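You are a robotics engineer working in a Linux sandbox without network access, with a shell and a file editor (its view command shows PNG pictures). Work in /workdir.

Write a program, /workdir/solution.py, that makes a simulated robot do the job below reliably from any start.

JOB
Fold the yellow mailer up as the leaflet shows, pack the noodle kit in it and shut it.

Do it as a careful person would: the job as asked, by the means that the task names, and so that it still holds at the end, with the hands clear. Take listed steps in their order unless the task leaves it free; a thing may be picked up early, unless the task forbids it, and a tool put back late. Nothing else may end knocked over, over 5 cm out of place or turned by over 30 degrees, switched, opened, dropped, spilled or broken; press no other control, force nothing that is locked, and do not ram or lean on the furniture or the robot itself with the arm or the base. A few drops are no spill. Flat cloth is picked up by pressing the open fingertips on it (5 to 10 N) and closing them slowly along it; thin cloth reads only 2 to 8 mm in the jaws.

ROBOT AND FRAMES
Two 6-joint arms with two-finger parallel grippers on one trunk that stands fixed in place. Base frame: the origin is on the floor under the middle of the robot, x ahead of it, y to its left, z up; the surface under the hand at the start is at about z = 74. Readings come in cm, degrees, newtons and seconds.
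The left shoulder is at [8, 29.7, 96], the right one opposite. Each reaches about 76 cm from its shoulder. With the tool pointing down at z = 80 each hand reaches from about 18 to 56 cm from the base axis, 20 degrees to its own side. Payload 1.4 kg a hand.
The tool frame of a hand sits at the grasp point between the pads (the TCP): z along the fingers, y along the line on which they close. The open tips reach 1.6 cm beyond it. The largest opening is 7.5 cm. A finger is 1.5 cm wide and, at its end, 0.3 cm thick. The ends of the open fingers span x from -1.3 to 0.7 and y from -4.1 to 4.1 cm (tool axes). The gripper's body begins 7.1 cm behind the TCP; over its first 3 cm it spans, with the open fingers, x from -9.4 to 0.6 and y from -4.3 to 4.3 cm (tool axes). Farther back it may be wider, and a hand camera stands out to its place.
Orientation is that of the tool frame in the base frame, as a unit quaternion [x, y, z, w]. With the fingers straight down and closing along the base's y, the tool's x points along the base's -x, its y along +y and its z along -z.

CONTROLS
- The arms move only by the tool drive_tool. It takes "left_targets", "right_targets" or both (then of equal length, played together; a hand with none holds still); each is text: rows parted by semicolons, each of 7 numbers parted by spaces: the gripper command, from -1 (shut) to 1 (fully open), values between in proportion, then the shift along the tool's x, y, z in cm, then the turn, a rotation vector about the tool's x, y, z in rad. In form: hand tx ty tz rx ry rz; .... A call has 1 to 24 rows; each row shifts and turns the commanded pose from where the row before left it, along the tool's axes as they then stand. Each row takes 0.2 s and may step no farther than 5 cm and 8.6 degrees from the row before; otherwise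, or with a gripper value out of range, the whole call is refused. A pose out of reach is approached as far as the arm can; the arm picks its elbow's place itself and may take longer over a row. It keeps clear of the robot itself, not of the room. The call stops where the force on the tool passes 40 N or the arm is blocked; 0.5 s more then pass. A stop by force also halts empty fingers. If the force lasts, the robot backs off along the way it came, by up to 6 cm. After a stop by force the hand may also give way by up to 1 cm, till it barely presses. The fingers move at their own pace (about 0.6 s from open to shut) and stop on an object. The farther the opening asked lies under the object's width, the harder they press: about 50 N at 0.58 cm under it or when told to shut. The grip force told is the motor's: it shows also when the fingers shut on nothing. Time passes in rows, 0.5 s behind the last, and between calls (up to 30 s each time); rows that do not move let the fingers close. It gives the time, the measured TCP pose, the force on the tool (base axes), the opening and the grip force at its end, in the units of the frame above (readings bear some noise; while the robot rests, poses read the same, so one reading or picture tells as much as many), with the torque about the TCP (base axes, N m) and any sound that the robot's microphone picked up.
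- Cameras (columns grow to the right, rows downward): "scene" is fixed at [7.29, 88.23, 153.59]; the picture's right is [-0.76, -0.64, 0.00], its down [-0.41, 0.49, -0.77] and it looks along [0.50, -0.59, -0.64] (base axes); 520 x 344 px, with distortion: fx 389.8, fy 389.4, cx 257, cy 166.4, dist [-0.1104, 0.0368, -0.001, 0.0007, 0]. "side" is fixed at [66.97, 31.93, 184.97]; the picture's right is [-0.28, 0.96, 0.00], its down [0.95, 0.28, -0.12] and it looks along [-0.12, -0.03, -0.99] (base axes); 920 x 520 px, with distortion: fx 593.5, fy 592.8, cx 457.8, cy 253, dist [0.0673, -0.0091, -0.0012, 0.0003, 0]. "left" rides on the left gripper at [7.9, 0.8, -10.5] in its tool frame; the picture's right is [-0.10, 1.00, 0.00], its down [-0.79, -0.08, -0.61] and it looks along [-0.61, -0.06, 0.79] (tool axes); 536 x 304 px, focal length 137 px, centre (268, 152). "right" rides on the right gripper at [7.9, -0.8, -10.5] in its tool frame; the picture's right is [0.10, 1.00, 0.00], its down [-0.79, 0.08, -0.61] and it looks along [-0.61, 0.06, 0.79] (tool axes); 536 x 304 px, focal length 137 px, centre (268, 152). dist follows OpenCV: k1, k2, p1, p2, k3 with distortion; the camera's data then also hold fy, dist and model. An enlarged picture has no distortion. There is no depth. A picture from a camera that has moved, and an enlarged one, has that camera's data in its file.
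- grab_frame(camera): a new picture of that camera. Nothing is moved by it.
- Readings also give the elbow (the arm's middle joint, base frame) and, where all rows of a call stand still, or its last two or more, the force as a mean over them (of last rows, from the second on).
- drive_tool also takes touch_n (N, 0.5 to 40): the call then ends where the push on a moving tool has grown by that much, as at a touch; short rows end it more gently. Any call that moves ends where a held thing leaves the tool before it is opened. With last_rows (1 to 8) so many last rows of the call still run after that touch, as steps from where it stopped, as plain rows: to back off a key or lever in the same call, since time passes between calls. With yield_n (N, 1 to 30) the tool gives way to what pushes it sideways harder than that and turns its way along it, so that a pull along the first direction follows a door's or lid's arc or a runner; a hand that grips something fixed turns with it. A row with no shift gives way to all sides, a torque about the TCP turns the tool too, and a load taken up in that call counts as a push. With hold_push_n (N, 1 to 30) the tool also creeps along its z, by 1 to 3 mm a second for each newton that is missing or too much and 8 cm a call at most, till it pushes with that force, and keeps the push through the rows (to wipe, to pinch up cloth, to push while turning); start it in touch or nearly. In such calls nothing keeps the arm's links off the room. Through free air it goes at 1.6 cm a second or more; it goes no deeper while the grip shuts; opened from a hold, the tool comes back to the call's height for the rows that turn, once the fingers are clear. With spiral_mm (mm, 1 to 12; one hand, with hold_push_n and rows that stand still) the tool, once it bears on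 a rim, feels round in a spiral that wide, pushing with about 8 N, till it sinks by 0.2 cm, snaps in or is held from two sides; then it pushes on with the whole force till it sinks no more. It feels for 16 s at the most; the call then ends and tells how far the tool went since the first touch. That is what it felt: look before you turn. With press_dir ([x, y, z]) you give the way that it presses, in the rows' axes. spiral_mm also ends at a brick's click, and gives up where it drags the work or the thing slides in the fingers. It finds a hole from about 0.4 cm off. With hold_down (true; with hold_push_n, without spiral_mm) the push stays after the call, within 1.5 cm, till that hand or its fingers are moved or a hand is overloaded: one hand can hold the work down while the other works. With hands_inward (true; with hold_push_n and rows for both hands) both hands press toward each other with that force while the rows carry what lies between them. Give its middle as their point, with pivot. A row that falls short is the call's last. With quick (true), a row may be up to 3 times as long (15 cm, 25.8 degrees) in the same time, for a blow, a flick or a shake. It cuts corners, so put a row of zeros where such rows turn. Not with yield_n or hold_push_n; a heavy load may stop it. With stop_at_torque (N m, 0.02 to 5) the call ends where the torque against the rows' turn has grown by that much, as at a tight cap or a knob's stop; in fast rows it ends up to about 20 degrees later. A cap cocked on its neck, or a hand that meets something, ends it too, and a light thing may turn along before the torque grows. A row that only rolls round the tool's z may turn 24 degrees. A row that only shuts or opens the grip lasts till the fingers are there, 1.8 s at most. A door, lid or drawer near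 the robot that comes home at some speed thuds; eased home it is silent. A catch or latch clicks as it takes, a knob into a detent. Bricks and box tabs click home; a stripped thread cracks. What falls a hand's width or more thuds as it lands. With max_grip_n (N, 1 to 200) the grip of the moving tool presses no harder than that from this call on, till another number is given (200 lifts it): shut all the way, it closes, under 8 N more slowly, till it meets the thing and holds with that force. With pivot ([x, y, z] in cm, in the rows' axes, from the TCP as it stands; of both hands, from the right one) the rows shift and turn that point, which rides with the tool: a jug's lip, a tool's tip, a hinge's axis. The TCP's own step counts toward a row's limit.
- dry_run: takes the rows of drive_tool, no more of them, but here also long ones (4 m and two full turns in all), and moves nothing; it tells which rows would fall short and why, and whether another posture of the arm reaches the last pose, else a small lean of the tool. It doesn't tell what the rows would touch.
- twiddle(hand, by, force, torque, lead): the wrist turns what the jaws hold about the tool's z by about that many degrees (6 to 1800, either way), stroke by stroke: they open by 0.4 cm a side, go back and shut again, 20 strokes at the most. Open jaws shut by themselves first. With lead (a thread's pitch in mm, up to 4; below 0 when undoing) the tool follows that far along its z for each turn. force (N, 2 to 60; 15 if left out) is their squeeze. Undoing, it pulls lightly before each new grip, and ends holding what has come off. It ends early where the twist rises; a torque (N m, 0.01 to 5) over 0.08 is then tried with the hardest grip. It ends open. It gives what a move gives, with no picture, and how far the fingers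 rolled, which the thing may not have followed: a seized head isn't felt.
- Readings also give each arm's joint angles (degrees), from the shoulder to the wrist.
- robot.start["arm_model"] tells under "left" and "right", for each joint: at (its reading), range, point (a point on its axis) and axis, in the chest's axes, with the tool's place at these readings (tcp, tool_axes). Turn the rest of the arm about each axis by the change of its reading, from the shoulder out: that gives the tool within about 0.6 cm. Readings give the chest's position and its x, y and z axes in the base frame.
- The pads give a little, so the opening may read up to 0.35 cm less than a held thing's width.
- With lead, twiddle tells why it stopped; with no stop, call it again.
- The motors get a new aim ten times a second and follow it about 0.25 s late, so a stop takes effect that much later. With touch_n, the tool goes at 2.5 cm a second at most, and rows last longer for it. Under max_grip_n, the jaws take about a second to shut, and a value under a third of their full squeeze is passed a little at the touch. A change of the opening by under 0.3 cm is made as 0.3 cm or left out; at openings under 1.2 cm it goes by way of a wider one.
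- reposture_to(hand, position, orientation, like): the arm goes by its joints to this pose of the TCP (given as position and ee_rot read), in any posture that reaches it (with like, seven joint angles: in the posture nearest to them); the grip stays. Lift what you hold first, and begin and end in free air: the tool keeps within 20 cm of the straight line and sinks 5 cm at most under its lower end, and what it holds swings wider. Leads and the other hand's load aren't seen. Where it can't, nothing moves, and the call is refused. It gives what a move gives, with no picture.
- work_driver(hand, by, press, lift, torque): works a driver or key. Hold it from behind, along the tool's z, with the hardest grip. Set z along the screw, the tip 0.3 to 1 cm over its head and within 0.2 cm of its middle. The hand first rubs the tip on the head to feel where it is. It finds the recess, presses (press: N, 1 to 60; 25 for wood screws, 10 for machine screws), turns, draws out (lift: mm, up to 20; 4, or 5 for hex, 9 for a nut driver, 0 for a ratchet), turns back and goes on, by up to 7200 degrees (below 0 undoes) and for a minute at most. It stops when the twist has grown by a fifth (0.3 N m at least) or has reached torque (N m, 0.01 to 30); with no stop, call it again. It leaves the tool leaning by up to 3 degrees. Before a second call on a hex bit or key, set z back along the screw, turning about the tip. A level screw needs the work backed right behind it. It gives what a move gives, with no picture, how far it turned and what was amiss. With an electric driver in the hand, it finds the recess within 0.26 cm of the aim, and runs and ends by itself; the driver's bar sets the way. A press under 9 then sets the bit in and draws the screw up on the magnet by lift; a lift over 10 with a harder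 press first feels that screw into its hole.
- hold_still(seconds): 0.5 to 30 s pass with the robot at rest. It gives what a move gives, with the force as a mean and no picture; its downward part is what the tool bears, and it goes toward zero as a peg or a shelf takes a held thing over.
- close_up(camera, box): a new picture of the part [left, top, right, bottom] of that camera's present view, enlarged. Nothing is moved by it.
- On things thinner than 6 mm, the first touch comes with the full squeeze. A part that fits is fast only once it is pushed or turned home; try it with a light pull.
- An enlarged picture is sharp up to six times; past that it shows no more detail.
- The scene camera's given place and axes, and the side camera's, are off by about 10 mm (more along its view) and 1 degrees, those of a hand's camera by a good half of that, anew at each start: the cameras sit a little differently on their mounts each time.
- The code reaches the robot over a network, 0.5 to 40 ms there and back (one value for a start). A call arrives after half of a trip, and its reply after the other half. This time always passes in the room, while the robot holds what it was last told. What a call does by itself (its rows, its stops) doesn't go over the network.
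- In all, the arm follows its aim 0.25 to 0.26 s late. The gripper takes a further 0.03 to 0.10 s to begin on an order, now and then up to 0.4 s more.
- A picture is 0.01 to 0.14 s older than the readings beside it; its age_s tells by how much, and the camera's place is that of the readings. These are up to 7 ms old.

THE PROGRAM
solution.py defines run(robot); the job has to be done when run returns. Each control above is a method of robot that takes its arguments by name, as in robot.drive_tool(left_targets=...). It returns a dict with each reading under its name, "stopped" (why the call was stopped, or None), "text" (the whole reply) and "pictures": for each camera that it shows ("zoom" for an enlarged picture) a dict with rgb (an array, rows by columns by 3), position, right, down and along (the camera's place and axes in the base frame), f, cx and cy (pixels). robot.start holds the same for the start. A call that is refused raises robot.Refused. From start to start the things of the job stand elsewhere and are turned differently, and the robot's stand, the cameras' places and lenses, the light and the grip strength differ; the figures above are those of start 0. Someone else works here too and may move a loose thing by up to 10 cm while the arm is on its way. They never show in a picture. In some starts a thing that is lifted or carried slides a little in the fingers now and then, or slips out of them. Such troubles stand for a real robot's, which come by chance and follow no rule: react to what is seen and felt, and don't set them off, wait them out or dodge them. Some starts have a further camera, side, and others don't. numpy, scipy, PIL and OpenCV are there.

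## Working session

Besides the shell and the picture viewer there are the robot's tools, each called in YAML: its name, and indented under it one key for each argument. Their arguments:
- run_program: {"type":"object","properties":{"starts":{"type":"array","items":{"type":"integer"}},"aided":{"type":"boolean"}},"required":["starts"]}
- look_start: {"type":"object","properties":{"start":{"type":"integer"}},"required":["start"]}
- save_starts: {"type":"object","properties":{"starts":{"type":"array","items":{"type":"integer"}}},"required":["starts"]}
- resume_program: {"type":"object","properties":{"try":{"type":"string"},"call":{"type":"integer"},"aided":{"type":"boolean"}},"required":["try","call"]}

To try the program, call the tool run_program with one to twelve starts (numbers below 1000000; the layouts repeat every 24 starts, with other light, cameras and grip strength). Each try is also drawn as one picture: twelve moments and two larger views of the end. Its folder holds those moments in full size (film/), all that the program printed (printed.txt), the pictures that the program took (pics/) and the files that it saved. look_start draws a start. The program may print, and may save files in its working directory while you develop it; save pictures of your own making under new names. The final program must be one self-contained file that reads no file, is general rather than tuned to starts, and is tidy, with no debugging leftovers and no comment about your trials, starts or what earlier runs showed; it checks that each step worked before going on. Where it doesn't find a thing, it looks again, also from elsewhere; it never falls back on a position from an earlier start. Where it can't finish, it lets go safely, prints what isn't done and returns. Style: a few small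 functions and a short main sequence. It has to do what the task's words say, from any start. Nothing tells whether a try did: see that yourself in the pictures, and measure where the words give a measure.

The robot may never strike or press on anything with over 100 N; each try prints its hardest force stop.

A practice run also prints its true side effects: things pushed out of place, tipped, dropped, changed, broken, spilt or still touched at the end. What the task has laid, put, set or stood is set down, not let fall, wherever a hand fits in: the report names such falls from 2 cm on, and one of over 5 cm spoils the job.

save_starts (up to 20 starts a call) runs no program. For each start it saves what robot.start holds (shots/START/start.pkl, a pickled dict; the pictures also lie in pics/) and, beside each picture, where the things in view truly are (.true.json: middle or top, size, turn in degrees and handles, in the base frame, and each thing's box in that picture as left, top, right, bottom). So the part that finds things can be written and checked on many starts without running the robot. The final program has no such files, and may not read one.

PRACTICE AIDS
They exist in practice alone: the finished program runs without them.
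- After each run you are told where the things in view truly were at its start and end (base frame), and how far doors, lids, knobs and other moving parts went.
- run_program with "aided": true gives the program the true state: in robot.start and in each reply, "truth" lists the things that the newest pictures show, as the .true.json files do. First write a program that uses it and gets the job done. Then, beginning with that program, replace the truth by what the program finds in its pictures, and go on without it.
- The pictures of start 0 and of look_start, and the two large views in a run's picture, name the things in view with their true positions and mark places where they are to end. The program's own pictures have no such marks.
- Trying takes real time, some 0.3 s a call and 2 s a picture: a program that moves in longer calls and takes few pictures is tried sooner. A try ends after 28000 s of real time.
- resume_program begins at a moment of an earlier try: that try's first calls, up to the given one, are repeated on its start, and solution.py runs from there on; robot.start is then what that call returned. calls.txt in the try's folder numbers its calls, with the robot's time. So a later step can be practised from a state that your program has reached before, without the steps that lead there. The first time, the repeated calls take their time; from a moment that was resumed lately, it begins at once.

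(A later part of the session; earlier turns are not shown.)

resume_program:
  try: "166_start120"
  call: 270

```text
start 120: the program ran to its end; ended at 566 s after 8 calls; force stops 0; side effects: none; picture: runs/170_start120/film.png
truly, at the start (base frame, cm): yellow mailer middle [39.9, 20.8, 74.1], turned -85.0 degrees; noodle kit middle [71.5, -6.4, 75.9], turned 150.0 degrees; yellow mailer inside top [40.2, 20.8, 74.2], turned -85.0 degrees; yellow mailer left outer wall middle [38.7, 34.4, 74.1], turned to 0.0 degrees (shut 90.0, open 0.0); yellow mailer left wall top middle [38.5, 37.7, 74.1], turned to 0.0 degrees (shut 90.0, open 0.0); yellow mailer left front ear middle [29.2, 33.3, 74.1], turned to -0.0 degrees (shut 90.0, open 0.0); yellow mailer left inner wall middle [38.2, 41.0, 74.1], turned to 0.0 degrees (shut 90.0, open 0.0); yellow mailer left back ear middle [48.3, 34.8, 74.1], turned to 0.0 degrees (shut 90.0, open 0.0); yellow mailer front wall middle [30.2, 20.0, 74.1], turned to 0.0 degrees (shut 90.0, open 0.0); yellow mailer back wall middle [49.5, 21.6, 74.1], turned to -0.0 degrees (shut 90.0, open 0.0); yellow mailer left lid wing middle [58.3, 34.4, 74.1], turned to 0.0 degrees (shut 90.0, open 0.0); yellow mailer right outer wall middle [41.0, 7.1, 74.1], turned to 0.0 degrees (shut 90.0, open 0.0); yellow mailer lid middle [59.1, 22.4, 74.1], turned to 0.0 degrees (shut 90.0, open 0.0); yellow mailer right front ear middle [31.4, 6.7, 74.1], turned to -0.0 degrees (shut 90.0, open 0.0); yellow mailer right back ear middle [50.5, 8.3, 74.1], turned to 0.0 degrees (shut 90.0, open 0.0); yellow mailer right wall top middle [41.2, 3.8, 74.1], turned to 0.0 degrees (shut 90.0, open 0.0)
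truly, at the end (base frame, cm): yellow mailer middle [39.9, 20.8, 74.1], turned -85.0 degrees; noodle kit middle [61.5, -9.3, 75.9], turned 159.0 degrees; yellow mailer inside top [40.2, 20.8, 74.2], turned -85.0 degrees; yellow mailer left front ear middle [29.2, 33.3, 74.1], turned to -0.0 degrees (shut 90.0, open 0.0); yellow mailer left inner wall middle [38.2, 41.0, 74.1], turned to 0.0 degrees (shut 90.0, open 0.0); yellow mailer left wall top middle [38.5, 37.7, 74.1], turned to 0.0 degrees (shut 90.0, open 0.0); yellow mailer left outer wall middle [38.7, 34.4, 74.1], turned to 0.0 degrees (shut 90.0, open 0.0); yellow mailer right inner wall middle [41.5, 0.5, 74.1], turned to 0.0 degrees (shut 90.0, open 0.0); yellow mailer right wall top middle [41.2, 3.8, 74.1], turned to 0.0 degrees (shut 90.0, open 0.0); yellow mailer front wall middle [30.2, 20.0, 74.1], turned to 0.0 degrees (shut 90.0, open 0.0); yellow mailer right back ear middle [50.5, 8.3, 74.1], turned to 0.0 degrees (shut 90.0, open 0.0); yellow mailer left back ear middle [48.3, 34.8, 74.1], turned to 0.0 degrees (shut 90.0, open 0.0); yellow mailer right lid wing middle [60.3, 10.3, 74.1], turned to 0.0 degrees (shut 90.0, open 0.0); yellow mailer right outer wall middle [41.0, 7.1, 74.1], turned to 0.0 degrees (shut 90.0, open 0.0); yellow mailer right front ear middle [31.4, 6.7, 74.1], turned to -0.0 degrees (shut 90.0, open 0.0); yellow mailer back wall middle [49.5, 21.6, 74.1], turned to -0.0 degrees (shut 90.0, open 0.0)
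truly, parts that move: yellow mailer left outer wall turns from 90 (shut) to 0 (open) degrees: 0 at the start, 0 to 0 on the way, 0 at the end; yellow mailer left wall top turns from 90 (shut) to 0 (open) degrees: 0 at the start, 0 to 0 on the way, 0 at the end; yellow mailer left front ear turns from 90 (shut) to 0 (open) degrees: -0 at the start, -0 to -0 on the way, -0 at the end; yellow mailer left inner wall turns from 90 (shut) to 0 (open) degrees: 0 at the start, 0 to 0 on the way, 0 at the end; yellow mailer left back ear turns from 90 (shut) to 0 (open) degrees: 0 at the start, 0 to 0 on the way, 0 at the end; yellow mailer front wall turns from 90 (shut) to 0 (open) degrees: 0 at the start, 0 to 0 on the way, 0 at the end; yellow mailer back wall turns from 90 (shut) to 0 (open) degrees: -0 at the start, -0 to -0 on the way, -0 at the end; yellow mailer left lid wing turns from 90 (shut) to 0 (open) degrees: 0 at the start, 0 to 0 on the way, 0 at the end
562.2 [55.24, -15.08, 91.93] [17.4, 46.7, 0.0, 53.0, 60.5, 81.7, -40.8] [ 0.447  0.718 -0.534] [0. 0.]
563.2 [55.12, -15.13, 91.85] [17.4, 46.9, 0.0, 52.7, 61.1, 81.8, -40.8] [ 0.443  0.717 -0.539] [  9.9 -11.4]
564.2 [55.13, -15.13, 91.86] [17.4, 46.9, 0.0, 52.7, 61.1, 81.8, -40.8] [ 0.443  0.717 -0.538] [ 10.2 -11.6]
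565.3 [55.13, -15.13, 91.87] [17.4, 46.9, 0.0, 52.6, 61.1, 81.8, -40.8] [ 0.443  0.717 -0.538] [ 10.3 -11.6]
```

```bash
cd /workdir && cp solution_162_validated.py solution.py && echo 'TRIES=0' > exp.py && ls && ls src && wc -l src/* && cat final.sh && cat src/motion.py
```

```text
__pycache__
exp.py
exp_chain.py
exp_keep.py
exp_slip.py
final.sh
log.txt
mk.sh
pics
runs
shots
solution.py
solution_159_validated.py
solution_162_validated.py
src
src_133
src_140
src_145
src_146
src_148
src_150
src_152
src_159
src_162
start0
t.py
t2.py
tools
v
dev.py
frame.py
looks.py
motion.py
old
steps.py
steps_089.py
vision.py
    116 src/dev.py
     20 src/frame.py
    193 src/looks.py
    332 src/motion.py
      0 src/old
    703 src/steps.py
    394 src/steps_089.py
    225 src/vision.py
   1983 totalwc: src/old: Is a directory
```

```bash
cd /workdir && cat src/looks.py
```

```text
# ---- Looking ----

OVER_LID = 27.
SWINGS = 0, 30, 15


def toward_shoulder(hand, point):
    return unit((SHOULDER[hand] - point) * (1, 1, 0))


def leaning(hand, poses_at, least=0):
    """The poses at the least lean of the tool with which the hand reaches all of them, or comes nearest to it.
    Fingertips that lean past 40 degrees slide on card, so the arm rather stretches."""
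    def ease(lean):
        return min(0, *(slack(hand, pose) - (16 if lean < 40 else 6) for pose in poses_at(lean)))

    return poses_at(max(range(least, 61, 5), key=ease))


def take_view(arms, camera):
    picture = arms.call('grab_frame', camera=camera)['pictures'][camera]
    return View(camera, picture, arms.reading(camera) if camera in HANDS else None, arms.errors[camera])


def stand_by(arms, hands=HANDS, swing=0):
    """Takes hands aside, to where their cameras look in on the work."""
    def pose(side):
        out = vec(-sin(swing), -side * cos(swing), 0)
        return vec(45, 0, TABLE_Z + 19) + 23 * out, tool_axes(turn(UP, -20 * side) @ out, 40 * out), WIDEST

    poses = {hand: pose(SIDE[hand]) for hand in hands if np.linalg.norm(arms.aim(hand)[0] - pose(SIDE[hand])[0]) > .5}
    if poses:
        arms.travel(poses, OVER_LID)
    for hand in poses:
        if np.linalg.norm(arms.lag(hand)) > .6:
            note('  afresh', hand, arms.lag(hand))  #dev
            arms.command_afresh(hand)


def survey_poses(hand, target, count=12):
    """Poses from which a hand's camera sees a place, as unlike in their joints as can be."""
    dice, side, poses = np.random.default_rng(0), -SIDE[hand], []
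    for x, y, z, roll, lean, way in dice.uniform((30, -10, 10, 0, 0, 0), (47, 24, 16, 360, 62, 360), (4000, 6)):
        tip, axes = vec(x, side * y, TABLE_Z + z), tool_axes((cos(roll), sin(roll)), lean * vec(cos(way), sin(way), 0))
        camera, gaze, wrist = tip + axes @ (7.9, 0, -12.1), axes @ (-.61, 0, .79), tip - axes @ WRIST_TO_TIP
        if (camera[2] > TABLE_Z + 14 and gaze[2] < -.35 and gaze @ unit(target - camera) > .6 and wrist[0] > 24
                and side * wrist[1] > -8 and slack(hand, (tip, axes)) > 8):
            poses.append((tip, axes))
    angles, chosen = np.array([joints(hand, pose) for pose in poses]), [0]
    while len(chosen) < count:
        chosen.append(np.linalg.norm(angles[:, None] - angles[chosen], axis=2).min(1).argmax())
    return [poses[k] for k in sorted(chosen, key=lambda k: angles[k, 5])]


def search_mailer(views, folds):
    """The three likeliest frames of the mailer, each turned another way."""
    faces = mailer_faces(folds)
    frames = [search(views, 'yellow', faces, np.arange(26, 67, 2.5), np.arange(-25, 51, 2.5), range(yaw, yaw + 60, 10))
              for yaw in range(0, 360, 60)]
    return sorted(frames, key=lambda frame: -cover(views, 'yellow', frame.carry(faces)))[:3]


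def calibrate(arms):
    """Looks at the flat blank from many poses, which tells the errors of the arms and cameras. Gives the blank's frame."""
    for swing in SWINGS:
        stand_by(arms, swing=swing)
        views = [take_view(arms, camera) for camera in ('scene', *HANDS)]
        frame = search_mailer(views, {})[0]
        for hand in HANDS:
            arms.travel({other(hand): (vec(25, 42 * SIDE[hand], TABLE_Z + 18), tool_axes((-1, 0)))}, 14)
            for pose in survey_poses(hand, frame.at(0, 6)):
                arms.travel({hand: pose}, 13)
                views.append(take_view(arms, hand))
        for guess in search_mailer(views, {}):
            errors, frame, share = fit_errors(views, guess)
            note('calibrated', share, *[np.r_[np.degrees(errors[h][:6]), errors[h][6:12]].round(1) for h in HANDS])  #dev
            if share > .75:
                arms.errors = errors
                return frame
    raise Trouble('the flat mailer was not found')


class Mailer:
    """Where the mailer lies and how far its creases are folded."""

    def __init__(self, arms, frame):
        self.arms, self.frame, self.folds = arms, frame, {}

    def look(self, expected=None, hands=HANDS):
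        """Finds the mailer anew; expected tells of the creases that have been worked on since the last look."""
        expected = expected or {}
        for swing in SWINGS:
            stand_by(self.arms, hands, swing)
            views = [take_view(self.arms, camera) for camera in ('scene', *hands)]
            if (self.match(views, self.frame, expected)
                    or any(self.match(views, guess, expected) for guess in search_mailer(views, {**self.folds, **expected}))):
                return self.frame
        raise Trouble('the mailer is not to be made out')

    def match(self, views, frame, expected):
        """Fits the mailer to the views from a guess. Less of it need be seen to tell that it lies as before."""
        folds = {**self.folds, **expected}

        def faces(place, changes):
            return Frame(*place).carry(mailer_faces({**folds, **changes}))

        def likeness(name, angle):
            shape = faces(place, {name: angle})
            return (cover(views, 'yellow', shape) + 2 * sum(view.inner_edges(shape) for view in views)
                    - (1 if 'wing' in name else 5) * min(30, abs(angle - expected[name])))

        place = *frame.place[:2], frame.yaw
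        for _ in range(2):
            for name in expected:
                folds[name] = max(range(-30, 116, 5), key=lambda angle: likeness(name, angle))
            place = climb(lambda trial: cover(views, 'yellow', faces(trial, {})), place, (1.5, 1.5, 6))
        values, share = fit(views, 'yellow', lambda v: Frame(*v[:3]).carry(mailer_faces(dict(zip(folds, v[3:])))),
                            (*place, *folds.values()), (1, 1, 3) + (2,) * len(folds), (7, 4, 3))
        compare(self.arms, values, folds, share);keep(self, views, expected)  #dev
        unmoved = np.linalg.norm(values[:2] - self.frame.place[:2]) < 1 and abs(wrap(values[2] - self.frame.yaw)) < 3
        agrees = share > (.55 if unmoved and not expected else .7)
        if agrees:
            self.frame, self.folds = Frame(*values[:3]), dict(zip(folds, values[3:]))
        return agrees


def match_kit(views, guess, steps, least=.35):
    """The kit's pose, if the views show the least share of its red top near a guess.
    The guess is shifted, pitched and turned by about the given steps."""
    def pose(values):
        return combined(guess, (values[:3], rotation(np.radians((0, *values[3:])))))

    def faces(values, half):
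        place, axes = combined(pose(values), (np.zeros(3), turn(UP, half)))
        return [face @ axes.T + place for face in kit_faces()]

    def likeness(values, half):
        *red, stripe = faces(values, half)
        return cover(views, 'red', red) + cover(views, 'stripe', [stripe])

    fits = [(climb(partial(likeness, half=half), np.zeros(5), steps), half) for half in (0, 180)]
    values, half = max(fits, key=lambda found: likeness(*found))
    top = faces(values, half)[:1]
    area = sum((view.drawn(top, 'red') & view.plain).sum() for view in views)
    compare_kit(pose(values), values, cover(views, 'red', top), area, abs(likeness(*fits[0]) - likeness(*fits[1])))  #dev
    return pose(values) if cover(views, 'red', top) > 100 + least * area else None


def look_at_kit(arms, spot):
    """Looks at a place from two sides with the right hand."""
    views = []
    for swing, height in (40, OVER_LID), (-40, 12):
        side = turn(UP, swing) @ toward_shoulder('right', spot)
        poses_at = lambda lean: [backed((spot + 2 * UP, tool_axes(side, 12 * side + lean * toward_shoulder('right', spot))), 16)]
        arms.travel({'right': leaning('right', poses_at)[0]}, height)
        views.append(take_view(arms, 'right'))
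    return views


def is_propped(kit):
    """Whether the kit lies as it would on a wall of the tray."""
    height, rise = kit[0][2] - TABLE_Z, KIT_LENGTH / 2 * abs(kit[1][2, 0])
    return height - rise > -1.5 and 5.2 < height + rise < 15


def spot_kit(views, middle, span):
    """The kit's pose, if the views show it within a span of a place, propped up or lying flat."""
    def found(pitch, steps):
        rest = vec(0, KIT_STRIPE * KIT_WIDTH / 2, KIT_LENGTH / 2 * sin(pitch)), turn((0, 1, 0), pitch)
        top = kit_faces()[0] @ rest[1].T + rest[0][2] * UP
        near = search(views, 'red', [top], *(at + np.arange(-span, span, 1.5) for at in middle[:2]), range(0, 360 if pitch else 180, 12))
        return match_kit(views, combined(near.pose, rest), steps)

    keep_kit(views, middle, span)  #dev
    kit = found(30, (2, 2, 1, 8, 10))
    return kit if kit and is_propped(kit) else found(0, (2, 2, 0, 0, 10))


def find_kit(arms, spot):
    """Finds the kit from close by: near the place where it should be, or else anywhere on the table."""
    for place in (spot, vec(45, -25, TABLE_Z), vec(65, -22, TABLE_Z), vec(38, -5, TABLE_Z)):
        views = look_at_kit(arms, place)
        kit = spot_kit(views, place, 15) or spot_kit(views + [take_view(arms, 'scene'), take_view(arms, 'left')], (52, -10), 33)
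        for _ in range(3):
            if kit is None:
                break
            if np.linalg.norm((kit[0] - place)[:2]) < 6:
                return kit
            place = kit[0]
            kit = spot_kit(look_at_kit(arms, place), place, 15)
    raise Trouble('the noodle kit was not found')
```

```bash
cd /workdir && cat final.sh mk.sh && cat src/motion.py
```

```text
#!/bin/bash
cd /workdir; cat src/motion.py src/frame.py src/vision.py src/looks.py src/steps.py | grep -v '#dev' > solution.py; python3 -m py_compile solution.py; wc -l solution.py
#!/bin/bash
# usage: mk.sh [UNTIL] [trydir:afterstage ...]   (resumes at the stage that follows afterstage)
cd /workdir; cat src/motion.py src/frame.py src/vision.py src/looks.py src/steps.py src/dev.py exp.py > solution.py
echo "UNTIL='$1'" >> solution.py; shift
python3 - "$@" >> solution.py <<'PY'
import sys,glob,re,base64,os
R={}
for arg in sys.argv[1:]:
    run,after=arg.split(':')
    for d in sorted(glob.glob(f'runs/{run}*')):
        n=len([l for l in open(d+'/calls.txt') if l[0].isdigit()]) ;log=open(d+'/log.txt').read()
        for m in re.finditer(r'== %s @(\d+) t=(\d+)'%after,log):
            R[int(m[2])]=after,base64.b64encode(open(f'{d}/cp{m[1]}.pkl','rb').read()).decode()
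            c=[l.split() for l in open(d+'/calls.txt') if l[0].isdigit()]
            base=re.search(r'^BASE (\d+)',log,re.M)
            near=[x[0] for x in c if abs(float(x[1])-int(m[2]))<.6]
            print(d,after,'rel',m[1],'t',m[2],'calls at that time',near,file=sys.stderr)
print(f'RESUME={R!r}')
PY
python3 -m py_compile solution.py
import re
from contextlib import contextmanager, suppress
from functools import partial
from itertools import cycle, islice, product

import cv2
import numpy as np
from scipy.optimize import least_squares, minimize
from scipy.spatial.transform import Rotation

HANDS = ('left', 'right')
UP = np.array([0., 0., 1.])
TABLE_Z = 74.


class Trouble(Exception):
    """A step that could not be done."""


def vec(*values):
    return np.array(values, float)


def unit(v):
    return v / np.linalg.norm(v)


def sin(degrees):
    return np.sin(np.radians(degrees))


def cos(degrees):
    return np.cos(np.radians(degrees))


def wrap(degrees):
    return (degrees + 180) % 360 - 180


def rotation(radians):
    return cv2.Rodrigues(np.asarray(radians, float))[0]


def turn(axis, degrees):
    return rotation(np.radians(degrees) * unit(np.asarray(axis, float)))


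def turn_between(first, second):
    """The rotation vector from one orientation to another, in the axes of the first."""
    return Rotation.from_matrix(first.T @ second).as_rotvec()


def other(hand):
    return HANDS[hand == 'left']


def tool_axes(camera_side, lean=(0, 0, 0)):
    """A tool that points down, then leans so that the wrist goes the way of lean, by its length in degrees."""
    x = unit(vec(camera_side[0], camera_side[1], 0))
    return rotation(np.radians(np.cross(UP, lean))) @ np.stack([x, np.cross(-UP, x), -UP], 1)


# ---- The arm: a pose is (place of the fingertips' end, orientation) ----

SHOULDER = {'left': vec(6, 30, 96), 'right': vec(6, -30, 96)}
UPPER_ARM, FOREARM, ELBOW_BEND, WRIST = 26.4, 25.23, np.radians(13.75), 7.39
WRIST_TO_TIP, TCP_TO_TIP = vec(4.38, 0, 18.25), vec(0, 0, 1.6)
WIDEST = 7.5
JOINT_LOW = np.radians([-140, -88, 33, -88, -88, -118])
JOINT_HIGH = np.radians([140, 118, 175, 88, 88, 118])
JOINT_STIFFNESS = vec(28000, 28000, 28000, 2200, 1800, 1000)


def forward(hand, q):
    """The pose at these joint angles, and how the fingertips move with each joint."""
    swing = rotation(q[0] * UP)
    shoulder = SHOULDER[hand] + 2 * swing[:, 0]
    elbow = shoulder + UPPER_ARM * swing @ vec(np.sin(q[1]), 0, np.cos(q[1]))
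    fore = q[1] + q[2] - ELBOW_BEND
    pitch_joint = elbow + FOREARM * swing @ vec(np.sin(fore), 0, np.cos(fore))
    pitched = swing @ rotation([0, q[1:4].sum(), 0])
    wrist = pitch_joint + WRIST * pitched[:, 2]
    axes = pitched @ rotation([q[4], 0, 0]) @ rotation([0, 0, q[5]])
    tip = wrist + axes @ WRIST_TO_TIP
    points = np.array([SHOULDER[hand], shoulder, elbow, pitch_joint, wrist, wrist])
    hinges = np.array([UP] + 3 * [swing[:, 1]] + [pitched[:, 0], axes[:, 2]])
    return (tip, axes), np.cross(hinges, tip - points)


def joints(hand, pose):
    """The joint angles of a pose; beyond the arm's length the elbow comes out below its range."""
    wrist = pose[0] - pose[1] @ WRIST_TO_TIP - SHOULDER[hand]
    swing = np.arctan2(wrist[1], wrist[0])
    axes = rotation(-swing * UP) @ pose[1]
    pitch = np.arctan2(axes[0, 2], axes[2, 2]) % (2 * np.pi)
    out = np.hypot(*wrist[:2]) - 2 - WRIST * np.sin(pitch)
    up = wrist[2] - WRIST * np.cos(pitch)
    bend = np.arccos(np.clip((out ** 2 + up ** 2 - UPPER_ARM ** 2 - FOREARM ** 2) / (2 * UPPER_ARM * FOREARM), -1, 1))
    lift = np.arctan2(out, up) - np.arctan2(FOREARM * np.sin(bend), UPPER_ARM + FOREARM * np.cos(bend))
    elbow = bend + ELBOW_BEND
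    return vec(swing, lift, elbow, pitch - lift - elbow,
               np.arcsin(np.clip(-axes[1, 2], -1, 1)), np.arctan2(axes[1, 0], axes[1, 1]))


REST_RATES = {hand: forward(hand, joints(hand, (SHOULDER[hand] + (24, 0, -6), tool_axes((-1, 0)))))[1] for hand in HANDS}


def slack(hand, pose):
    """Degrees by which the pose keeps off the nearest joint limit."""
    q = joints(hand, pose)
    return np.degrees(min((q - JOINT_LOW).min(), (JOINT_HIGH - q).min()))


def nearest_reach(hand, pose):
    """The pose itself or, where a joint would pass its limit, one that turns the tool as little as keeps the fingertips there."""
    if slack(hand, pose) > 3:
        return pose

    def misses(q):
        tip, axes = forward(hand, q)[0]
        return np.r_[tip - pose[0], 2 * turn_between(axes, pose[1])]

    start = np.clip(joints(hand, pose), JOINT_LOW + .06, JOINT_HIGH - .06)
    return forward(hand, least_squares(misses, start, bounds=(JOINT_LOW + .05, JOINT_HIGH - .05)).x)[0]


def corrected(hand, pose, errors):
    """Where a pose that the motors tell truly lies. The errors are six of the joints and a shift of the fingertips."""
    tip, axes = forward(hand, joints(hand, pose) + errors[:6])[0]
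    return tip + errors[6:9] - errors[:6] @ REST_RATES[hand], axes


def for_motors(hand, pose, errors):
    """The pose to ask of the motors."""
    tip = pose[0] - errors[6:9] + errors[:6] @ REST_RATES[hand]
    q = joints(hand, (tip, pose[1]))
    reached, axes = forward(hand, q - errors[:6])[0]
    return nearest_reach(hand, (reached + tip - forward(hand, q)[0][0], axes))


def loaded(hand, pose, force):
    """The aim with which the soft arm stands at a pose while it exerts a force there."""
    q = joints(hand, pose)
    return forward(hand, q + forward(hand, q)[1] @ force / JOINT_STIFFNESS)[0]


def lifted(pose, height):
    return pose[0] + height * UP, pose[1]


def backed(pose, depth):
    return pose[0] - depth * pose[1][:, 2], pose[1]


def swung(pose, point, axis, degrees):
    spin = turn(axis, degrees)
    return point + spin @ (pose[0] - point), spin @ pose[1]


def relative(pose, base):
    return (pose[0] - base[0]) @ base[1], base[1].T @ pose[1]


def combined(base, pose):
    return base[0] + base[1] @ pose[0], base[1] @ pose[1]


def blend(first, second, share):
    return (first[0] + share * (second[0] - first[0]),
            first[1] @ rotation(share * turn_between(first[1], second[1])))


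def row_text(first, second):
    grip = np.clip(2 * second[2] / WIDEST - 1, -1, 1)
    shift = first[1].T @ (second[0] - second[1] @ TCP_TO_TIP - first[0]) + TCP_TO_TIP
    return ' '.join('%.5f' % v for v in (grip, *shift, *turn_between(first[1], second[1])))


def in_rows(starts, paths, step):
    """Cuts the hands' paths into rows of (fingertips, orientation, opening), leg by leg together."""
    rows = {hand: [starts[hand]] for hand in paths}
    for leg in range(max(map(len, paths.values()))):
        ends = {hand: (rows[hand][-1], (*path[min(leg, len(path) - 1)], rows[hand][-1][2])) for hand, path in paths.items()}
        count = int(np.ceil(max(max(np.linalg.norm(b[0] - a[0]) / step, 1, abs(b[2] - a[2]) / step,
                                    np.linalg.norm(turn_between(a[1], b[1])) / .11) for a, b in ends.values())))
        for hand, (a, b) in ends.items():
            rows[hand] += [(*nearest_reach(hand, blend(a, b, share)), a[2] + share * (b[2] - a[2]))
                           for share in np.arange(1, count + 1) / count]
    return rows


class Arms:
    """Both arms, driven to true poses once their errors are known."""

    def __init__(self, robot):
        self.robot, self.reply, self.clicks = robot, robot.start, 0
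        self.errors = {name: np.zeros(15) for name in (*HANDS, 'scene')}
        self.command = {hand: self.reading(hand) for hand in HANDS}
        self.gap = {hand: WIDEST if self.width(hand) > 4 else 0. for hand in HANDS}

    def call(self, control, **arguments):
        try:
            reply = getattr(self.robot, control)(**arguments)
        except self.robot.Refused as refusal:
            raise Trouble(f'the robot refused: {refusal}') from refusal
        self.clicks += sum(line.count('click') for line in reply['text'].splitlines() if 'heard' in line)
        if 'left_position' in reply:
            self.reply = reply
            if reply['stopped']:
                self.command = {hand: self.reading(hand) for hand in HANDS}
        return reply

    def reading(self, hand):
        axes = Rotation.from_quat(self.reply[hand + '_ee_rot']).as_matrix()
        return self.reply[hand + '_position'] + axes @ TCP_TO_TIP, axes

    def pose(self, hand):
        return corrected(hand, self.reading(hand), self.errors[hand])

    def aim(self, hand):
        return corrected(hand, self.command[hand], self.errors[hand])

    def lag(self, hand):
        """How far the fingertips are kept from their aim."""
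        return self.aim(hand)[0] - self.pose(hand)[0]

    def force(self, hand):
        return vec(*self.reply[hand + '_ft_force'])

    def width(self, hand):
        return self.reply[hand + '_gripper_width']

    def wait(self, seconds):
        self.call('hold_still', seconds=seconds)

    def move(self, hand, poses, step=3., **options):
        self.move_both({hand: poses}, step, **options)

    def push(self, hand, poses, step, **options):
        """Moves from pose to pose against no more than card's spring."""
        for pose in poses:
            self.move(hand, [pose], step, **options)
            if VERBOSE: angles(self, 'push', hands=[hand], cam=hand)  #dev
            if np.linalg.norm(self.lag(hand)) > 2.2:
                angles(self, 'CAUGHT', hands=HANDS, cam=hand)  #dev
                raise Trouble('a hand got caught')

    def follow(self, hand, poses, step, **options):
        """Pushes so, but aims beyond each pose by as much as the soft arm trailed at the one before."""
        for pose in poses:
            self.push(hand, [(pose[0] + np.clip(self.lag(hand), -1.3, 1.3), *pose[1:])], step, **options)

    def lower(self, hand, pose):
        """Goes to a pose slowly. Tells whether it got there before it touched something."""
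        with suppress(Trouble):
            self.move(hand, [pose], step=.5, touch_n=12)
            return True
        return False

    def move_both(self, paths, step=3., **options):
        """Drives each hand through its poses; a third entry of a pose is the jaws' opening."""
        if any(pose[0][2] < TABLE_Z + 2 and slack(hand, pose) < -4 for hand, path in paths.items() for pose in path):
            raise Trouble('a place on the table is out of reach')
        self.drive({hand: [(*for_motors(hand, pose, self.errors[hand]), *pose[2:]) for pose in path]
                    for hand, path in paths.items()}, step, options)

    def drive(self, paths, step, options):
        """Plays the rows. They go on where card slides out of the jaws, but not where a load does."""
        rows = in_rows({hand: (*self.command[hand], self.gap[hand]) for hand in paths}, paths, step)
        total = min(map(len, rows.values())) - 1
        for first in range(0, total, 24):
            last = min(total, first + 24)
            targets = {hand + '_targets': ';'.join(row_text(*rows[hand][k:k + 2]) for k in range(first, last)) for hand in paths}
            wanted = {**self.command, **{hand: rows[hand][last][:2] for hand in paths}}
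            laden = any(rows[hand][first][2] == 0 and 3 < self.width(hand) < 6.5 for hand in paths)
            reply = self.call('drive_tool', **targets, **options)
            self.gap.update({hand: rows[hand][last][2] for hand in paths})
            if reply['stopped']:
                if laden or 'left the tool' not in reply['stopped']:
                    raise Trouble('a move was cut short: ' + reply['stopped'])
                row = re.search(r'row (\d+)', reply['stopped'])
                row = first + int(row[1]) if row else last
                return self.drive({hand: rows[hand][row:] if hand in paths else [wanted[hand]] for hand in HANDS}, step, options)
            self.command = wanted
            short = re.search(r'out of reach.*?row (\d+).*?short by ([\d.]+) cm', reply['text'])
            if short:
                for hand in paths:
                    self.command_afresh(hand)
                if float(short[2]) > 2:
                    raise Trouble('a place is out of reach')
                rest = {hand: rows[hand][first + int(short[1]) + 1:] for hand in paths}
                return self.drive(rest, step, options) if all(rest.values()) else None

    def command_afresh(self, hand):
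        """Makes the command known again after a call that ended elsewhere than it was told."""
        self.command[hand] = self.reading(hand)
        with suppress(Trouble):
            self.call('reposture_to', hand=hand, position=list(self.reply[hand + '_position']),
                      orientation=list(self.reply[hand + '_ee_rot']), like=list(self.reply[hand + '_joint angles']))

    def route(self, hand, pose, height):
        """Poses that lead up to a height, across by the joints, and down to a pose."""
        ends = [nearest_reach(hand, (vec(*tip[:2], max(tip[2], TABLE_Z + height)), axes)) for tip, axes in (self.aim(hand), pose[:2])]
        first, last = (joints(hand, end) for end in ends)
        across = [forward(hand, first + share * (last - first))[0] for share in np.linspace(0, 1, 7)]
        return [(vec(*tip[:2], max(tip[2], TABLE_Z + height)), axes) for tip, axes in across] + [pose]

    def travel(self, poses, height=10.):
        """Takes hands along their routes. An arm that is held up with no force on its tool sets out once more."""
        def set_out():
            self.move_both({hand: self.route(hand, pose, height) for hand, pose in poses.items()}, step=4.)

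        try:
            set_out()
        except Trouble as trouble:
            if 'blocked' not in str(trouble):
                raise
            set_out()

    def feel_down(self, poses):
        """Lowers hands from about a centimetre above a surface until they touch it. Gives the poses of touch."""
        self.move_both({hand: [pose] for hand, pose in poses.items()}, step=1.5)
        free = {hand: self.force(hand) for hand in poses}
        touch = {}
        for depth in np.arange(.3, 3.1, .3):
            self.move_both({hand: [lifted(pose, -depth)] for hand, pose in poses.items() if hand not in touch})
            for hand in set(poses) - set(touch):
                if (self.force(hand) - free[hand])[2] > 3.5:
                    touch[hand] = (vec(*poses[hand][0][:2], self.pose(hand)[0][2]), poses[hand][1])
            if len(touch) == len(poses):
                return touch
        raise Trouble('there was nothing to touch under the hand')
```

```bash
cd /workdir && sed -n 1,360p src/steps.py
```

```text
# ---- Holding and moving ----

FLAT_HOME, HOME, KIT_REST = Frame(41, 1, 2), Frame(42, 0, -90), Frame(67, -25, 185)


def let_go(arms, hands=HANDS):
    """Opens the jaws on whatever they hold and draws back the hands that are down."""
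    for hand in hands:
        pose = arms.pose(hand)
        if np.linalg.norm(pose[0][:2] - HOME.place[:2]) < 22 or pose[0][2] < TABLE_Z + 10:
            with suppress(Trouble):
                arms.move(hand, [(*pose, min(WIDEST, 2 * arms.width(hand) + 2)), pose, pose, pose, lifted(backed(pose, 7), 3)], step=2)


@contextmanager
def drawing_back(arms, hand):
    """In trouble this hand goes first, while the other still holds the mailer."""
    try:
        yield
    except Trouble:
        let_go(arms, [hand])
        raise


@contextmanager
def holding_down(arms, hand, pose, force, height, aside=(0, 0, 0)):
    """The shut fingertips press on a place meanwhile. They come down and leave a little aside of it."""
    arms.gap[hand] = 0
    arms.travel({hand: (pose[0] + aside + 2 * UP, pose[1])}, height)
    touch = arms.feel_down({hand: lifted(pose, 1)})[hand]
    note('touch', hand, round(touch[0][2] - pose[0][2], 2))  #dev
    arms.move(hand, [loaded(hand, touch, -force * UP)], step=1)
    with drawing_back(arms, other(hand)):
        yield
    arms.move(hand, [lifted(touch, .5), lifted(touch, 6), (touch[0] + aside + 10 * UP, touch[1])])


def shut_on_card(arms, hand, poses):
    arms.move(hand, [*poses, (*poses[-1], 0), poses[-1], poses[-1]], max_grip_n=25)
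    if not .04 < arms.width(hand) < .5:
        raise Trouble('the jaws did not get the card')


def pinch(arms, hand, poses, depth, height, gap):
    """Comes down over an upright panel and shuts the jaws on it at the last of the poses."""
    arms.gap[hand] = gap
    arms.travel({hand: backed(poses[0], depth)}, height)
    shut_on_card(arms, hand, poses)


def release(arms, hand, pose):
    arms.move(hand, [pose, (*lifted(pose, .2), 3), lifted(pose, .2), lifted(pose, 8)], step=2)


@contextmanager
def holding_wall(mailer, hand, lean=0):
    """Pinches the front wall, slides the mailer to where both hands reach all of it, and bears down meanwhile."""
    def grip(f):
        out = SIDE[hand] * f.x
        return f.at(5 * SIDE[hand], -6.6 + 3 * sin(lean), 3), tool_axes(out, 18 * out + lean * f.y)

    arms, start = mailer.arms, mailer.frame
    entry = grip(start)[0] - .6 * start.y, grip(start)[1]
    pinch(arms, hand, [entry, grip(start)], 6, OVER_LID if start.local(arms.aim(hand)[0])[1] > 0 else 12, 4.6)
    legs = 2 + int(abs(wrap(start.yaw - HOME.yaw)) / 15)
    arms.move(hand, [lifted(grip(start.toward(HOME, share)), .15) for share in np.linspace(0, 1, legs)], step=1.5)
    arms.move(hand, [loaded(hand, grip(HOME), -12 * UP)], step=1)
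    mailer.frame = HOME
    with drawing_back(arms, other(hand)):
        yield mailer.look(hands=[other(hand)])
    release(arms, hand, grip(HOME))


def bring_home(mailer):
    """Slides the tray back if it has strayed. Gives its frame."""
    f = mailer.frame
    if np.linalg.norm(f.place - HOME.place) > 3.5 or abs(wrap(f.yaw - HOME.yaw)) > 10:
        with holding_wall(mailer, 'left' if f.place[1] > 0 else 'right'):
            pass
        mailer.look()
    return mailer.frame


def drag_blank(arms, start, goal):
    """Draws the flat blank over the table by a fingertip of each hand."""
    middle, way = start.toward(goal, .5), [start.toward(goal, share) for share in np.linspace(0, 1, 7)]

    def path(hand, height):
        spot = middle.local(middle.place + (0, -10 * SIDE[hand], height))
        return leaning(hand, lambda lean: [(f.at(*spot), tool_axes(turn(UP, f.yaw - middle.yaw) @ toward_shoulder(hand, middle.at(*spot)),
                                                                   lean * toward_shoulder(hand, f.at(*spot)))) for f in way], 10)

    arms.gap.update(left=0, right=0)
    arms.travel({hand: lifted(path(hand, 0)[0], 2) for hand in HANDS}, 8)
    touch = arms.feel_down({hand: lifted(path(hand, 0)[0], 1) for hand in HANDS})
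    note('touch', *[round(touch[h][0][2] - TABLE_Z, 2) for h in HANDS])  #dev
    paths = {hand: path(hand, touch[hand][0][2] - TABLE_Z) for hand in HANDS}
    arms.move_both({hand: [loaded(hand, pose, -7 * UP) for pose in paths[hand]] for hand in HANDS}, step=1.5)
    with suppress(Trouble):
        for _ in range(3):
            short = {hand: (paths[hand][-1][0] - arms.pose(hand)[0]) * (1, 1, 0) for hand in HANDS}
            arms.move_both({hand: [(arms.aim(hand)[0] + short[hand], arms.aim(hand)[1])] for hand in HANDS}, step=1)
    angles(arms, 'dragged', hands=HANDS)  #dev
    arms.move_both({hand: [arms.pose(hand), lifted(arms.pose(hand), 5)] for hand in HANDS}, step=1.5)


def place_blank(mailer):
    """Brings the blank before the robot with its lid to the left, on a track that keeps the lid clear of all else."""
    def track(yaw):
        return Frame(*FLAT_HOME.place[:2] + (np.interp(yaw, (30, 60), (0, 8)), .5 * max(0, -100 - yaw)), yaw)

    for _ in range(12):
        f = mailer.look()
        yaw = wrap(f.yaw)
        off, askew = np.linalg.norm(track(yaw).place - f.place), yaw - FLAT_HOME.yaw
        if off < 2 and abs(askew) < 6:
            return
        goal = track(yaw if off > 8 else yaw - np.clip(askew + 3 * np.sign(askew), -45, 45))
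        note('drag to', goal.place[:2], round(goal.yaw))  #dev
        drag_blank(mailer.arms, f, f.toward(goal, min(1, 20 / max(1, off))))
    raise Trouble('the blank would not slide into place')


# ---- Folding the tray ----

class Crease:
    """A crease on the table and the way that its panel swings."""

    def __init__(self, place, inward):
        self.place, self.inward = place, inward
        self.along = np.cross(UP, inward)
        self.along *= -np.sign(self.along[0])

    def at(self, radius, angle):
        return self.place + radius * (sin(angle) * UP - cos(angle) * self.inward)

    def angle(self, point):
        return np.degrees(np.arctan2((point - self.place)[2], (self.place - point) @ self.inward))

    def axes(self, lean, tilt=15):
        """A tool whose jaws close across the crease and that leans outward and a little toward the robot."""
        return tool_axes(self.along, -lean * self.inward) @ turn((0, 1, 0), -tilt)


WALL, BASE, LID = 6.2, 13.2, 24.7
PRIES = cycle([(45, 3, 2.5, 0), (45, 3, 3, .3), (60, 8, 2.8, .15), (75, 5, 2.8, .45)])


def pry(arms, hand, crease, width):
    """Takes the flat blank up about a crease: the fingertips push against its edge and carry it up.
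    Where they lose the edge, they try with another twist, lean and push."""
    for twist, lean, push, press in islice(PRIES, 4):
        axes = tool_axes(crease.along * cos(twist) + crease.inward * sin(twist), 9 * crease.along + lean * crease.inward)
        arms.gap[hand] = 0
        arms.travel({hand: (crease.at(width + 1.8, 0) + 2 * UP, axes)}, 4)
        table = arms.feel_down({hand: (crease.at(width + 1.8, 0) + UP, axes)})[hand][0][2] - TABLE_Z - press
        edge = lambda angle, inside: (crease.at(width, angle) + inside * crease.inward + table * UP, axes)
        arms.move(hand, [edge(-1.2, -1.8), edge(-1.2, push)], step=.7)
        arms.move(hand, [edge(angle, push) for angle in (*np.arange(-.6, 3.1, .6), *range(5, 45, 3))])
        angles(arms, 'pried %d %d %.1f table %.2f' % (twist, lean, push, table), hands=[hand])  #dev
        kept = arms.lag(hand) @ crease.inward > .6
        if kept:
            arms.wait(5)
        arms.move(hand, [edge(40, -2), edge(25, -5)], step=2)
        if kept:
            return
    raise Trouble('the edge of the blank could not be lifted')


def get_under(arms, hand, crease, width):
    """Puts the fingertips under a panel that has been pried up and stays a little raised."""
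    outside, under = ((crease.at(radius, 0) + 1.2 * UP, crease.axes(63)) for radius in (width + 3, width - 1.5))
    arms.gap[hand] = 0
    arms.travel({hand: outside}, 5)
    arms.move(hand, [under], step=2)
    angles(arms, 'under', hands=[hand])  #dev


def sweep(arms, hand, crease, stations):
    """Pushes a panel up from below by stations of (radius, angle, lean)."""
    arms.push(hand, [(crease.at(radius, angle), crease.axes(lean)) for radius, angle, lean in stations], step=1.5)
    angles(arms, 'swept', hands=[hand])  #dev


def overfold(arms, hand, crease, lean):
    """Presses a wall far in and keeps it there till the crease has set."""
    for angle in range(136, 161, 2):
        arms.move(hand, [(crease.at(4.3, angle), crease.axes(lean))])
        if crease.angle(arms.pose(hand)[0]) > 141:
            break
    arms.wait(25)
    angles(arms, 'over %d tip %d' % (angle, crease.angle(arms.pose(hand)[0])), hands=[hand])  #dev
    arms.move(hand, [(crease.at(4.3, angle), crease.axes(min(55, 170 - angle))) for angle in range(130, 69, -20)]
              + [(crease.at(14, 35), crease.axes(45))], step=1.5)


def bracing_base(mailer, height, aside):
    f = mailer.frame
    return holding_down(mailer.arms, 'left', (f.at(0, 1.8), tool_axes(-f.x, -38 * f.x - 8 * f.y)), 16, height, -aside * f.y)


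def front_crease(f):
    return Crease(f.at(3.5, -6.6), f.y)


def raise_ends(mailer):
    """Bends the back and the front crease so far that both ends of the blank stay off the table."""
    place_blank(mailer)
    arms, f = mailer.arms, mailer.frame
    with holding_down(arms, 'left', (f.at(3, 9.7), tool_axes(-f.x, 42 * f.y)), 18, 10):
        pry(arms, 'right', Crease(f.at(3, 6.6), f.y), BASE + WALL)
        get_under(arms, 'right', front_crease(f), WALL - 1.5)
    with bracing_base(mailer, 10, 0):
        sweep(arms, 'right', front_crease(f), [(4.3, 30, 62), (4.3, 72, 58)])
        arms.move('right', [(front_crease(f).at(10, 20), front_crease(f).axes(60))])


def fold_back_wall(mailer):
    arms, f = mailer.arms, mailer.frame
    crease = Crease(f.at(0, 6.6), -f.y)
    with holding_down(arms, 'right', (f.at(0, -5), tool_axes(-f.x, -45 * f.y)), 18, 10):
        get_under(arms, 'left', crease, LID)
        sweep(arms, 'left', crease, [(22, 5, 64), (22, 15, 66), (22, 25, 68), (21, 38, 70), (18, 50, 72), (13, 65, 72), (11, 85, 68),
                                     (8, 100, 62), (4.6, 105, 58), (4.3, 120, 50)])
        overfold(arms, 'left', crease, 25)


def fold_front_wall(mailer):
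    arms, crease = mailer.arms, front_crease(mailer.frame)
    with bracing_base(mailer, OVER_LID, 4):
        get_under(arms, 'right', crease, WALL)
        sweep(arms, 'right', crease, [(4.3, 42, 62), (4.3, 85, 55), (4.3, 115, 42)])
        overfold(arms, 'right', crease, 36)


# An ear is swept by rows of (radius, angle, height, lean, roll); a back ear is pushed low, lest its wall tip forward.
EAR_SWEEP = {'front': [(11, -22, 3.6, 44, 76), (7.5, -35, 2.4, 44, 76), (5, -42, 2.4, 44, 76), (4.2, -20, 2.4, 44, 76),
                       (4.2, 10, 2.4, 44, 76), (4.2, 40, 2.4, 44, 76), (4.2, 70, 2.4, 44, 76)],
             'back': [(10, -24, 3.6, 58, 0), (7.5, -38, 1.6, 58, 0), (5.6, -45, 1.5, 58, 0), (5, -20, 1.5, 58, 0),
                      (4.8, 10, 1.6, 58, 0), (4.5, 40, 2.3, 55, 0), (4.3, 60, 2.6, 48, 20), (4.2, 80, 2.6, 44, 55)]}
EAR_OVERFOLD = [(4.2, 100, 2.4, 44, 74), (4.2, 120, 2.3, 40, 74), (4.2, 150, 1.9, 36, 74)]
EAR_RETREAT = [(4.2, 120, 2.1, 40, 74), (4.5, 100, 2.4, 44, 74), (5, 70, 2.4, 44, 74), (7, 40, 2.4, 44, 74), (11, 30, 4, 44, 74)]


def fold_ear(arms, hand, f, wall):
    out, end = SIDE[hand] * f.x, 1 if wall == 'back' else -1

    def at(radius, angle, height, lean, roll):
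        return (f.at(SIDE[hand] * (10.3 + radius * cos(angle)), end * (6.9 - radius * sin(angle)), height),
                tool_axes(-out * sin(roll) - f.y * cos(roll), lean * out - (5 + 2 * end + 12 * cos(roll)) * f.y))

    arms.gap[hand] = 0
    arms.travel({hand: at(*EAR_SWEEP[wall][0])}, 9)
    arms.push(hand, [at(*row) for row in EAR_SWEEP[wall] + EAR_OVERFOLD], step=1.5)
    arms.wait(10)
    angles(arms, 'ear', hands=[hand])  #dev
    arms.move(hand, [at(*row) for row in EAR_RETREAT], step=2)


def fold_ears(mailer, hand):
    with holding_wall(mailer, other(hand), -3) as f:
        for wall in ('front', 'back'):
            fold_ear(mailer.arms, hand, f, wall)


def wing_grip(f, hand, wing, forward=0.):
    """The jaws on a wing of the upright lid that is folded by so many degrees."""
    out = SIDE[hand] * f.x
    pose = f.at(13.3 * SIDE[hand], 6.6 - forward, 13.5), tool_axes(out, 46 * out)
    return swung(pose, f.at(9.76 * SIDE[hand], 6.6 - forward), -SIDE[hand] * UP, wing)


def stand_lid(mailer, hand):
    """Takes the lid by a wing, stands the back wall upright on its ears and bends the wing back out of the side's way."""
    arms, f = mailer.arms, mailer.frame
    behind = 14.5 * cos(mailer.folds['back'])
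    pinch(arms, hand, [wing_grip(f, hand, 0, -behind), wing_grip(f, hand, 0)], 5, 17, WIDEST)
    angles(arms, 'wing held', hands=[hand])  #dev
    arms.move(hand, [wing_grip(f, hand, wing, .3) for wing in (0, -9, -18, -18, -18, -18)])
    angles(arms, 'wing back', hands=[hand])  #dev
    loose = wing_grip(f, hand, -5)
    arms.move(hand, [loose, (*loose, 4), backed(loose, 6)])
    angles(arms, 'stood', hands=[hand])  #dev


# The inner wall is rolled over by rows of (its angle from upright, the upper fingertip's radius, lean).
ROLL = [(20, 2.6, 60), (40, 2.8, 58), (60, 3.1, 55), (90, 3.5, 48), (120, 3.9, 36), (142, 4.1, 16), (158, 4.2, -9)]


def roll_over(arms, hand, root):
    """The upper fingertip rolls the inner wall over while the lower one backs the outer wall. Gives the pose of the jaws, shut on both."""
    def fork(angle, radius, lean):
        inside = .4 * sin(angle / 2) + radius * sin(angle)
        gap = (inside + np.interp(angle, (20, 90), (.9, 0)) + 4 * max(0, -sin(lean))) / cos(lean)
        upper = root.place + inside * root.inward + (6.4 + radius * cos(angle)) * UP
        return upper - gap / 2 * (sin(lean) * UP + cos(lean) * root.inward), root.axes(lean), gap

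    for row in ROLL:
        arms.push(hand, [fork(*row)], step=1, max_grip_n=30)
        angles(arms, str(row), hands=[hand], cam=hand)  #dev
    for _ in range(3):
        arms.move(hand, [(*fork(180, 3.9, lean)[:2], 0) for lean in (-9, -9, -9, -6, -3, -1, -1)], step=1)
        angles(arms, 'shut', hands=[hand], cam=hand)  #dev
        if .45 < arms.width(hand) < .75:
            return arms.pose(hand)
    raise Trouble('an inner wall would not roll over')


# The inner wall is stroked down by rows of (depth, rocking angle, grip).
STROKES = [(.3, 0, 7), (.6, 0, 7), (.8, 0, 7), (1, -2.5, 7), (1.1, 2.5, 7), (1.2, -4, 7), (1.3, 4, 7),
           (1.5, 0, 12), (1.7, -2.5, 12), (1.8, 2.5, 12), (2, 0, 17), (2.1, -2.5, 17), (2.2, 2.5, 17)]


def seat_tabs(arms, hand, root, pose, clicked):
    """Squares the jaws to both walls of a side, eases their grip and strokes the inner wall down, rocking a little, till its tabs click home."""
    def rocked(depth, angle):
        return swung(lifted(pose, -depth), pose[0], np.cross(UP, root.inward), angle)

    for lean in (0, 2.5, -2.5, 5, 0):
        for grip in (30, 12, 7):
            arms.move(hand, [rocked(0, lean)] * 5, max_grip_n=grip)
        angles(arms, 'eased %.1f' % lean, hands=[hand], cam=hand)  #dev
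        if arms.width(hand) < .72:
            break
    for depth, rock, grip in STROKES:
        if clicked():
            break
        arms.move(hand, [rocked(depth, lean + rock)] * 2, max_grip_n=grip)
        angles(arms, 'down %.1f' % depth, hands=[hand], cam=hand)  #dev
    release(arms, hand, arms.pose(hand))


def side_crease(f, hand):
    return Crease(f.at(10.6 * SIDE[hand], -2), -SIDE[hand] * f.x)


def raise_side(mailer, hand):
    """One hand tips the mailer up by its front wall, so that the other gets under a side and swings it up."""
    arms, holder = mailer.arms, other(hand)
    with holding_wall(mailer, holder) as f:
        root, bearing = side_crease(f, hand), arms.aim(holder)
        arms.move(holder, [lifted(arms.pose(holder), 4)], step=1.5)
        get_under(arms, hand, root, 12.6)
        arms.move(holder, [bearing], step=1.5)
        sweep(arms, hand, root, [(11.3, 20, 66), (11, 40, 68), (10, 60, 68), (8, 75, 65), (5, 80, 62)])
        arms.move(hand, [(root.at(15, 30), root.axes(62))])


def roll_side(mailer, hand):
    """Swings a side up and rolls its inner wall over the ears into the slots."""
    arms, clicks = mailer.arms, mailer.arms.clicks
    with holding_wall(mailer, other(hand)) as f:
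        stand_lid(mailer, hand)
        root = side_crease(f, hand)
        arms.gap[hand] = 0
        arms.travel({hand: (root.at(15, 10), root.axes(63))}, 13)
        sweep(arms, hand, root, [(9.5, 15, 63), (9.5, 38, 68), (5, 38, 66), (5, 60, 65), (5.2, 80, 62), (8.8, 78, 62)])
        seat_tabs(arms, hand, root, roll_over(arms, hand, root), lambda: arms.clicks > clicks)
```

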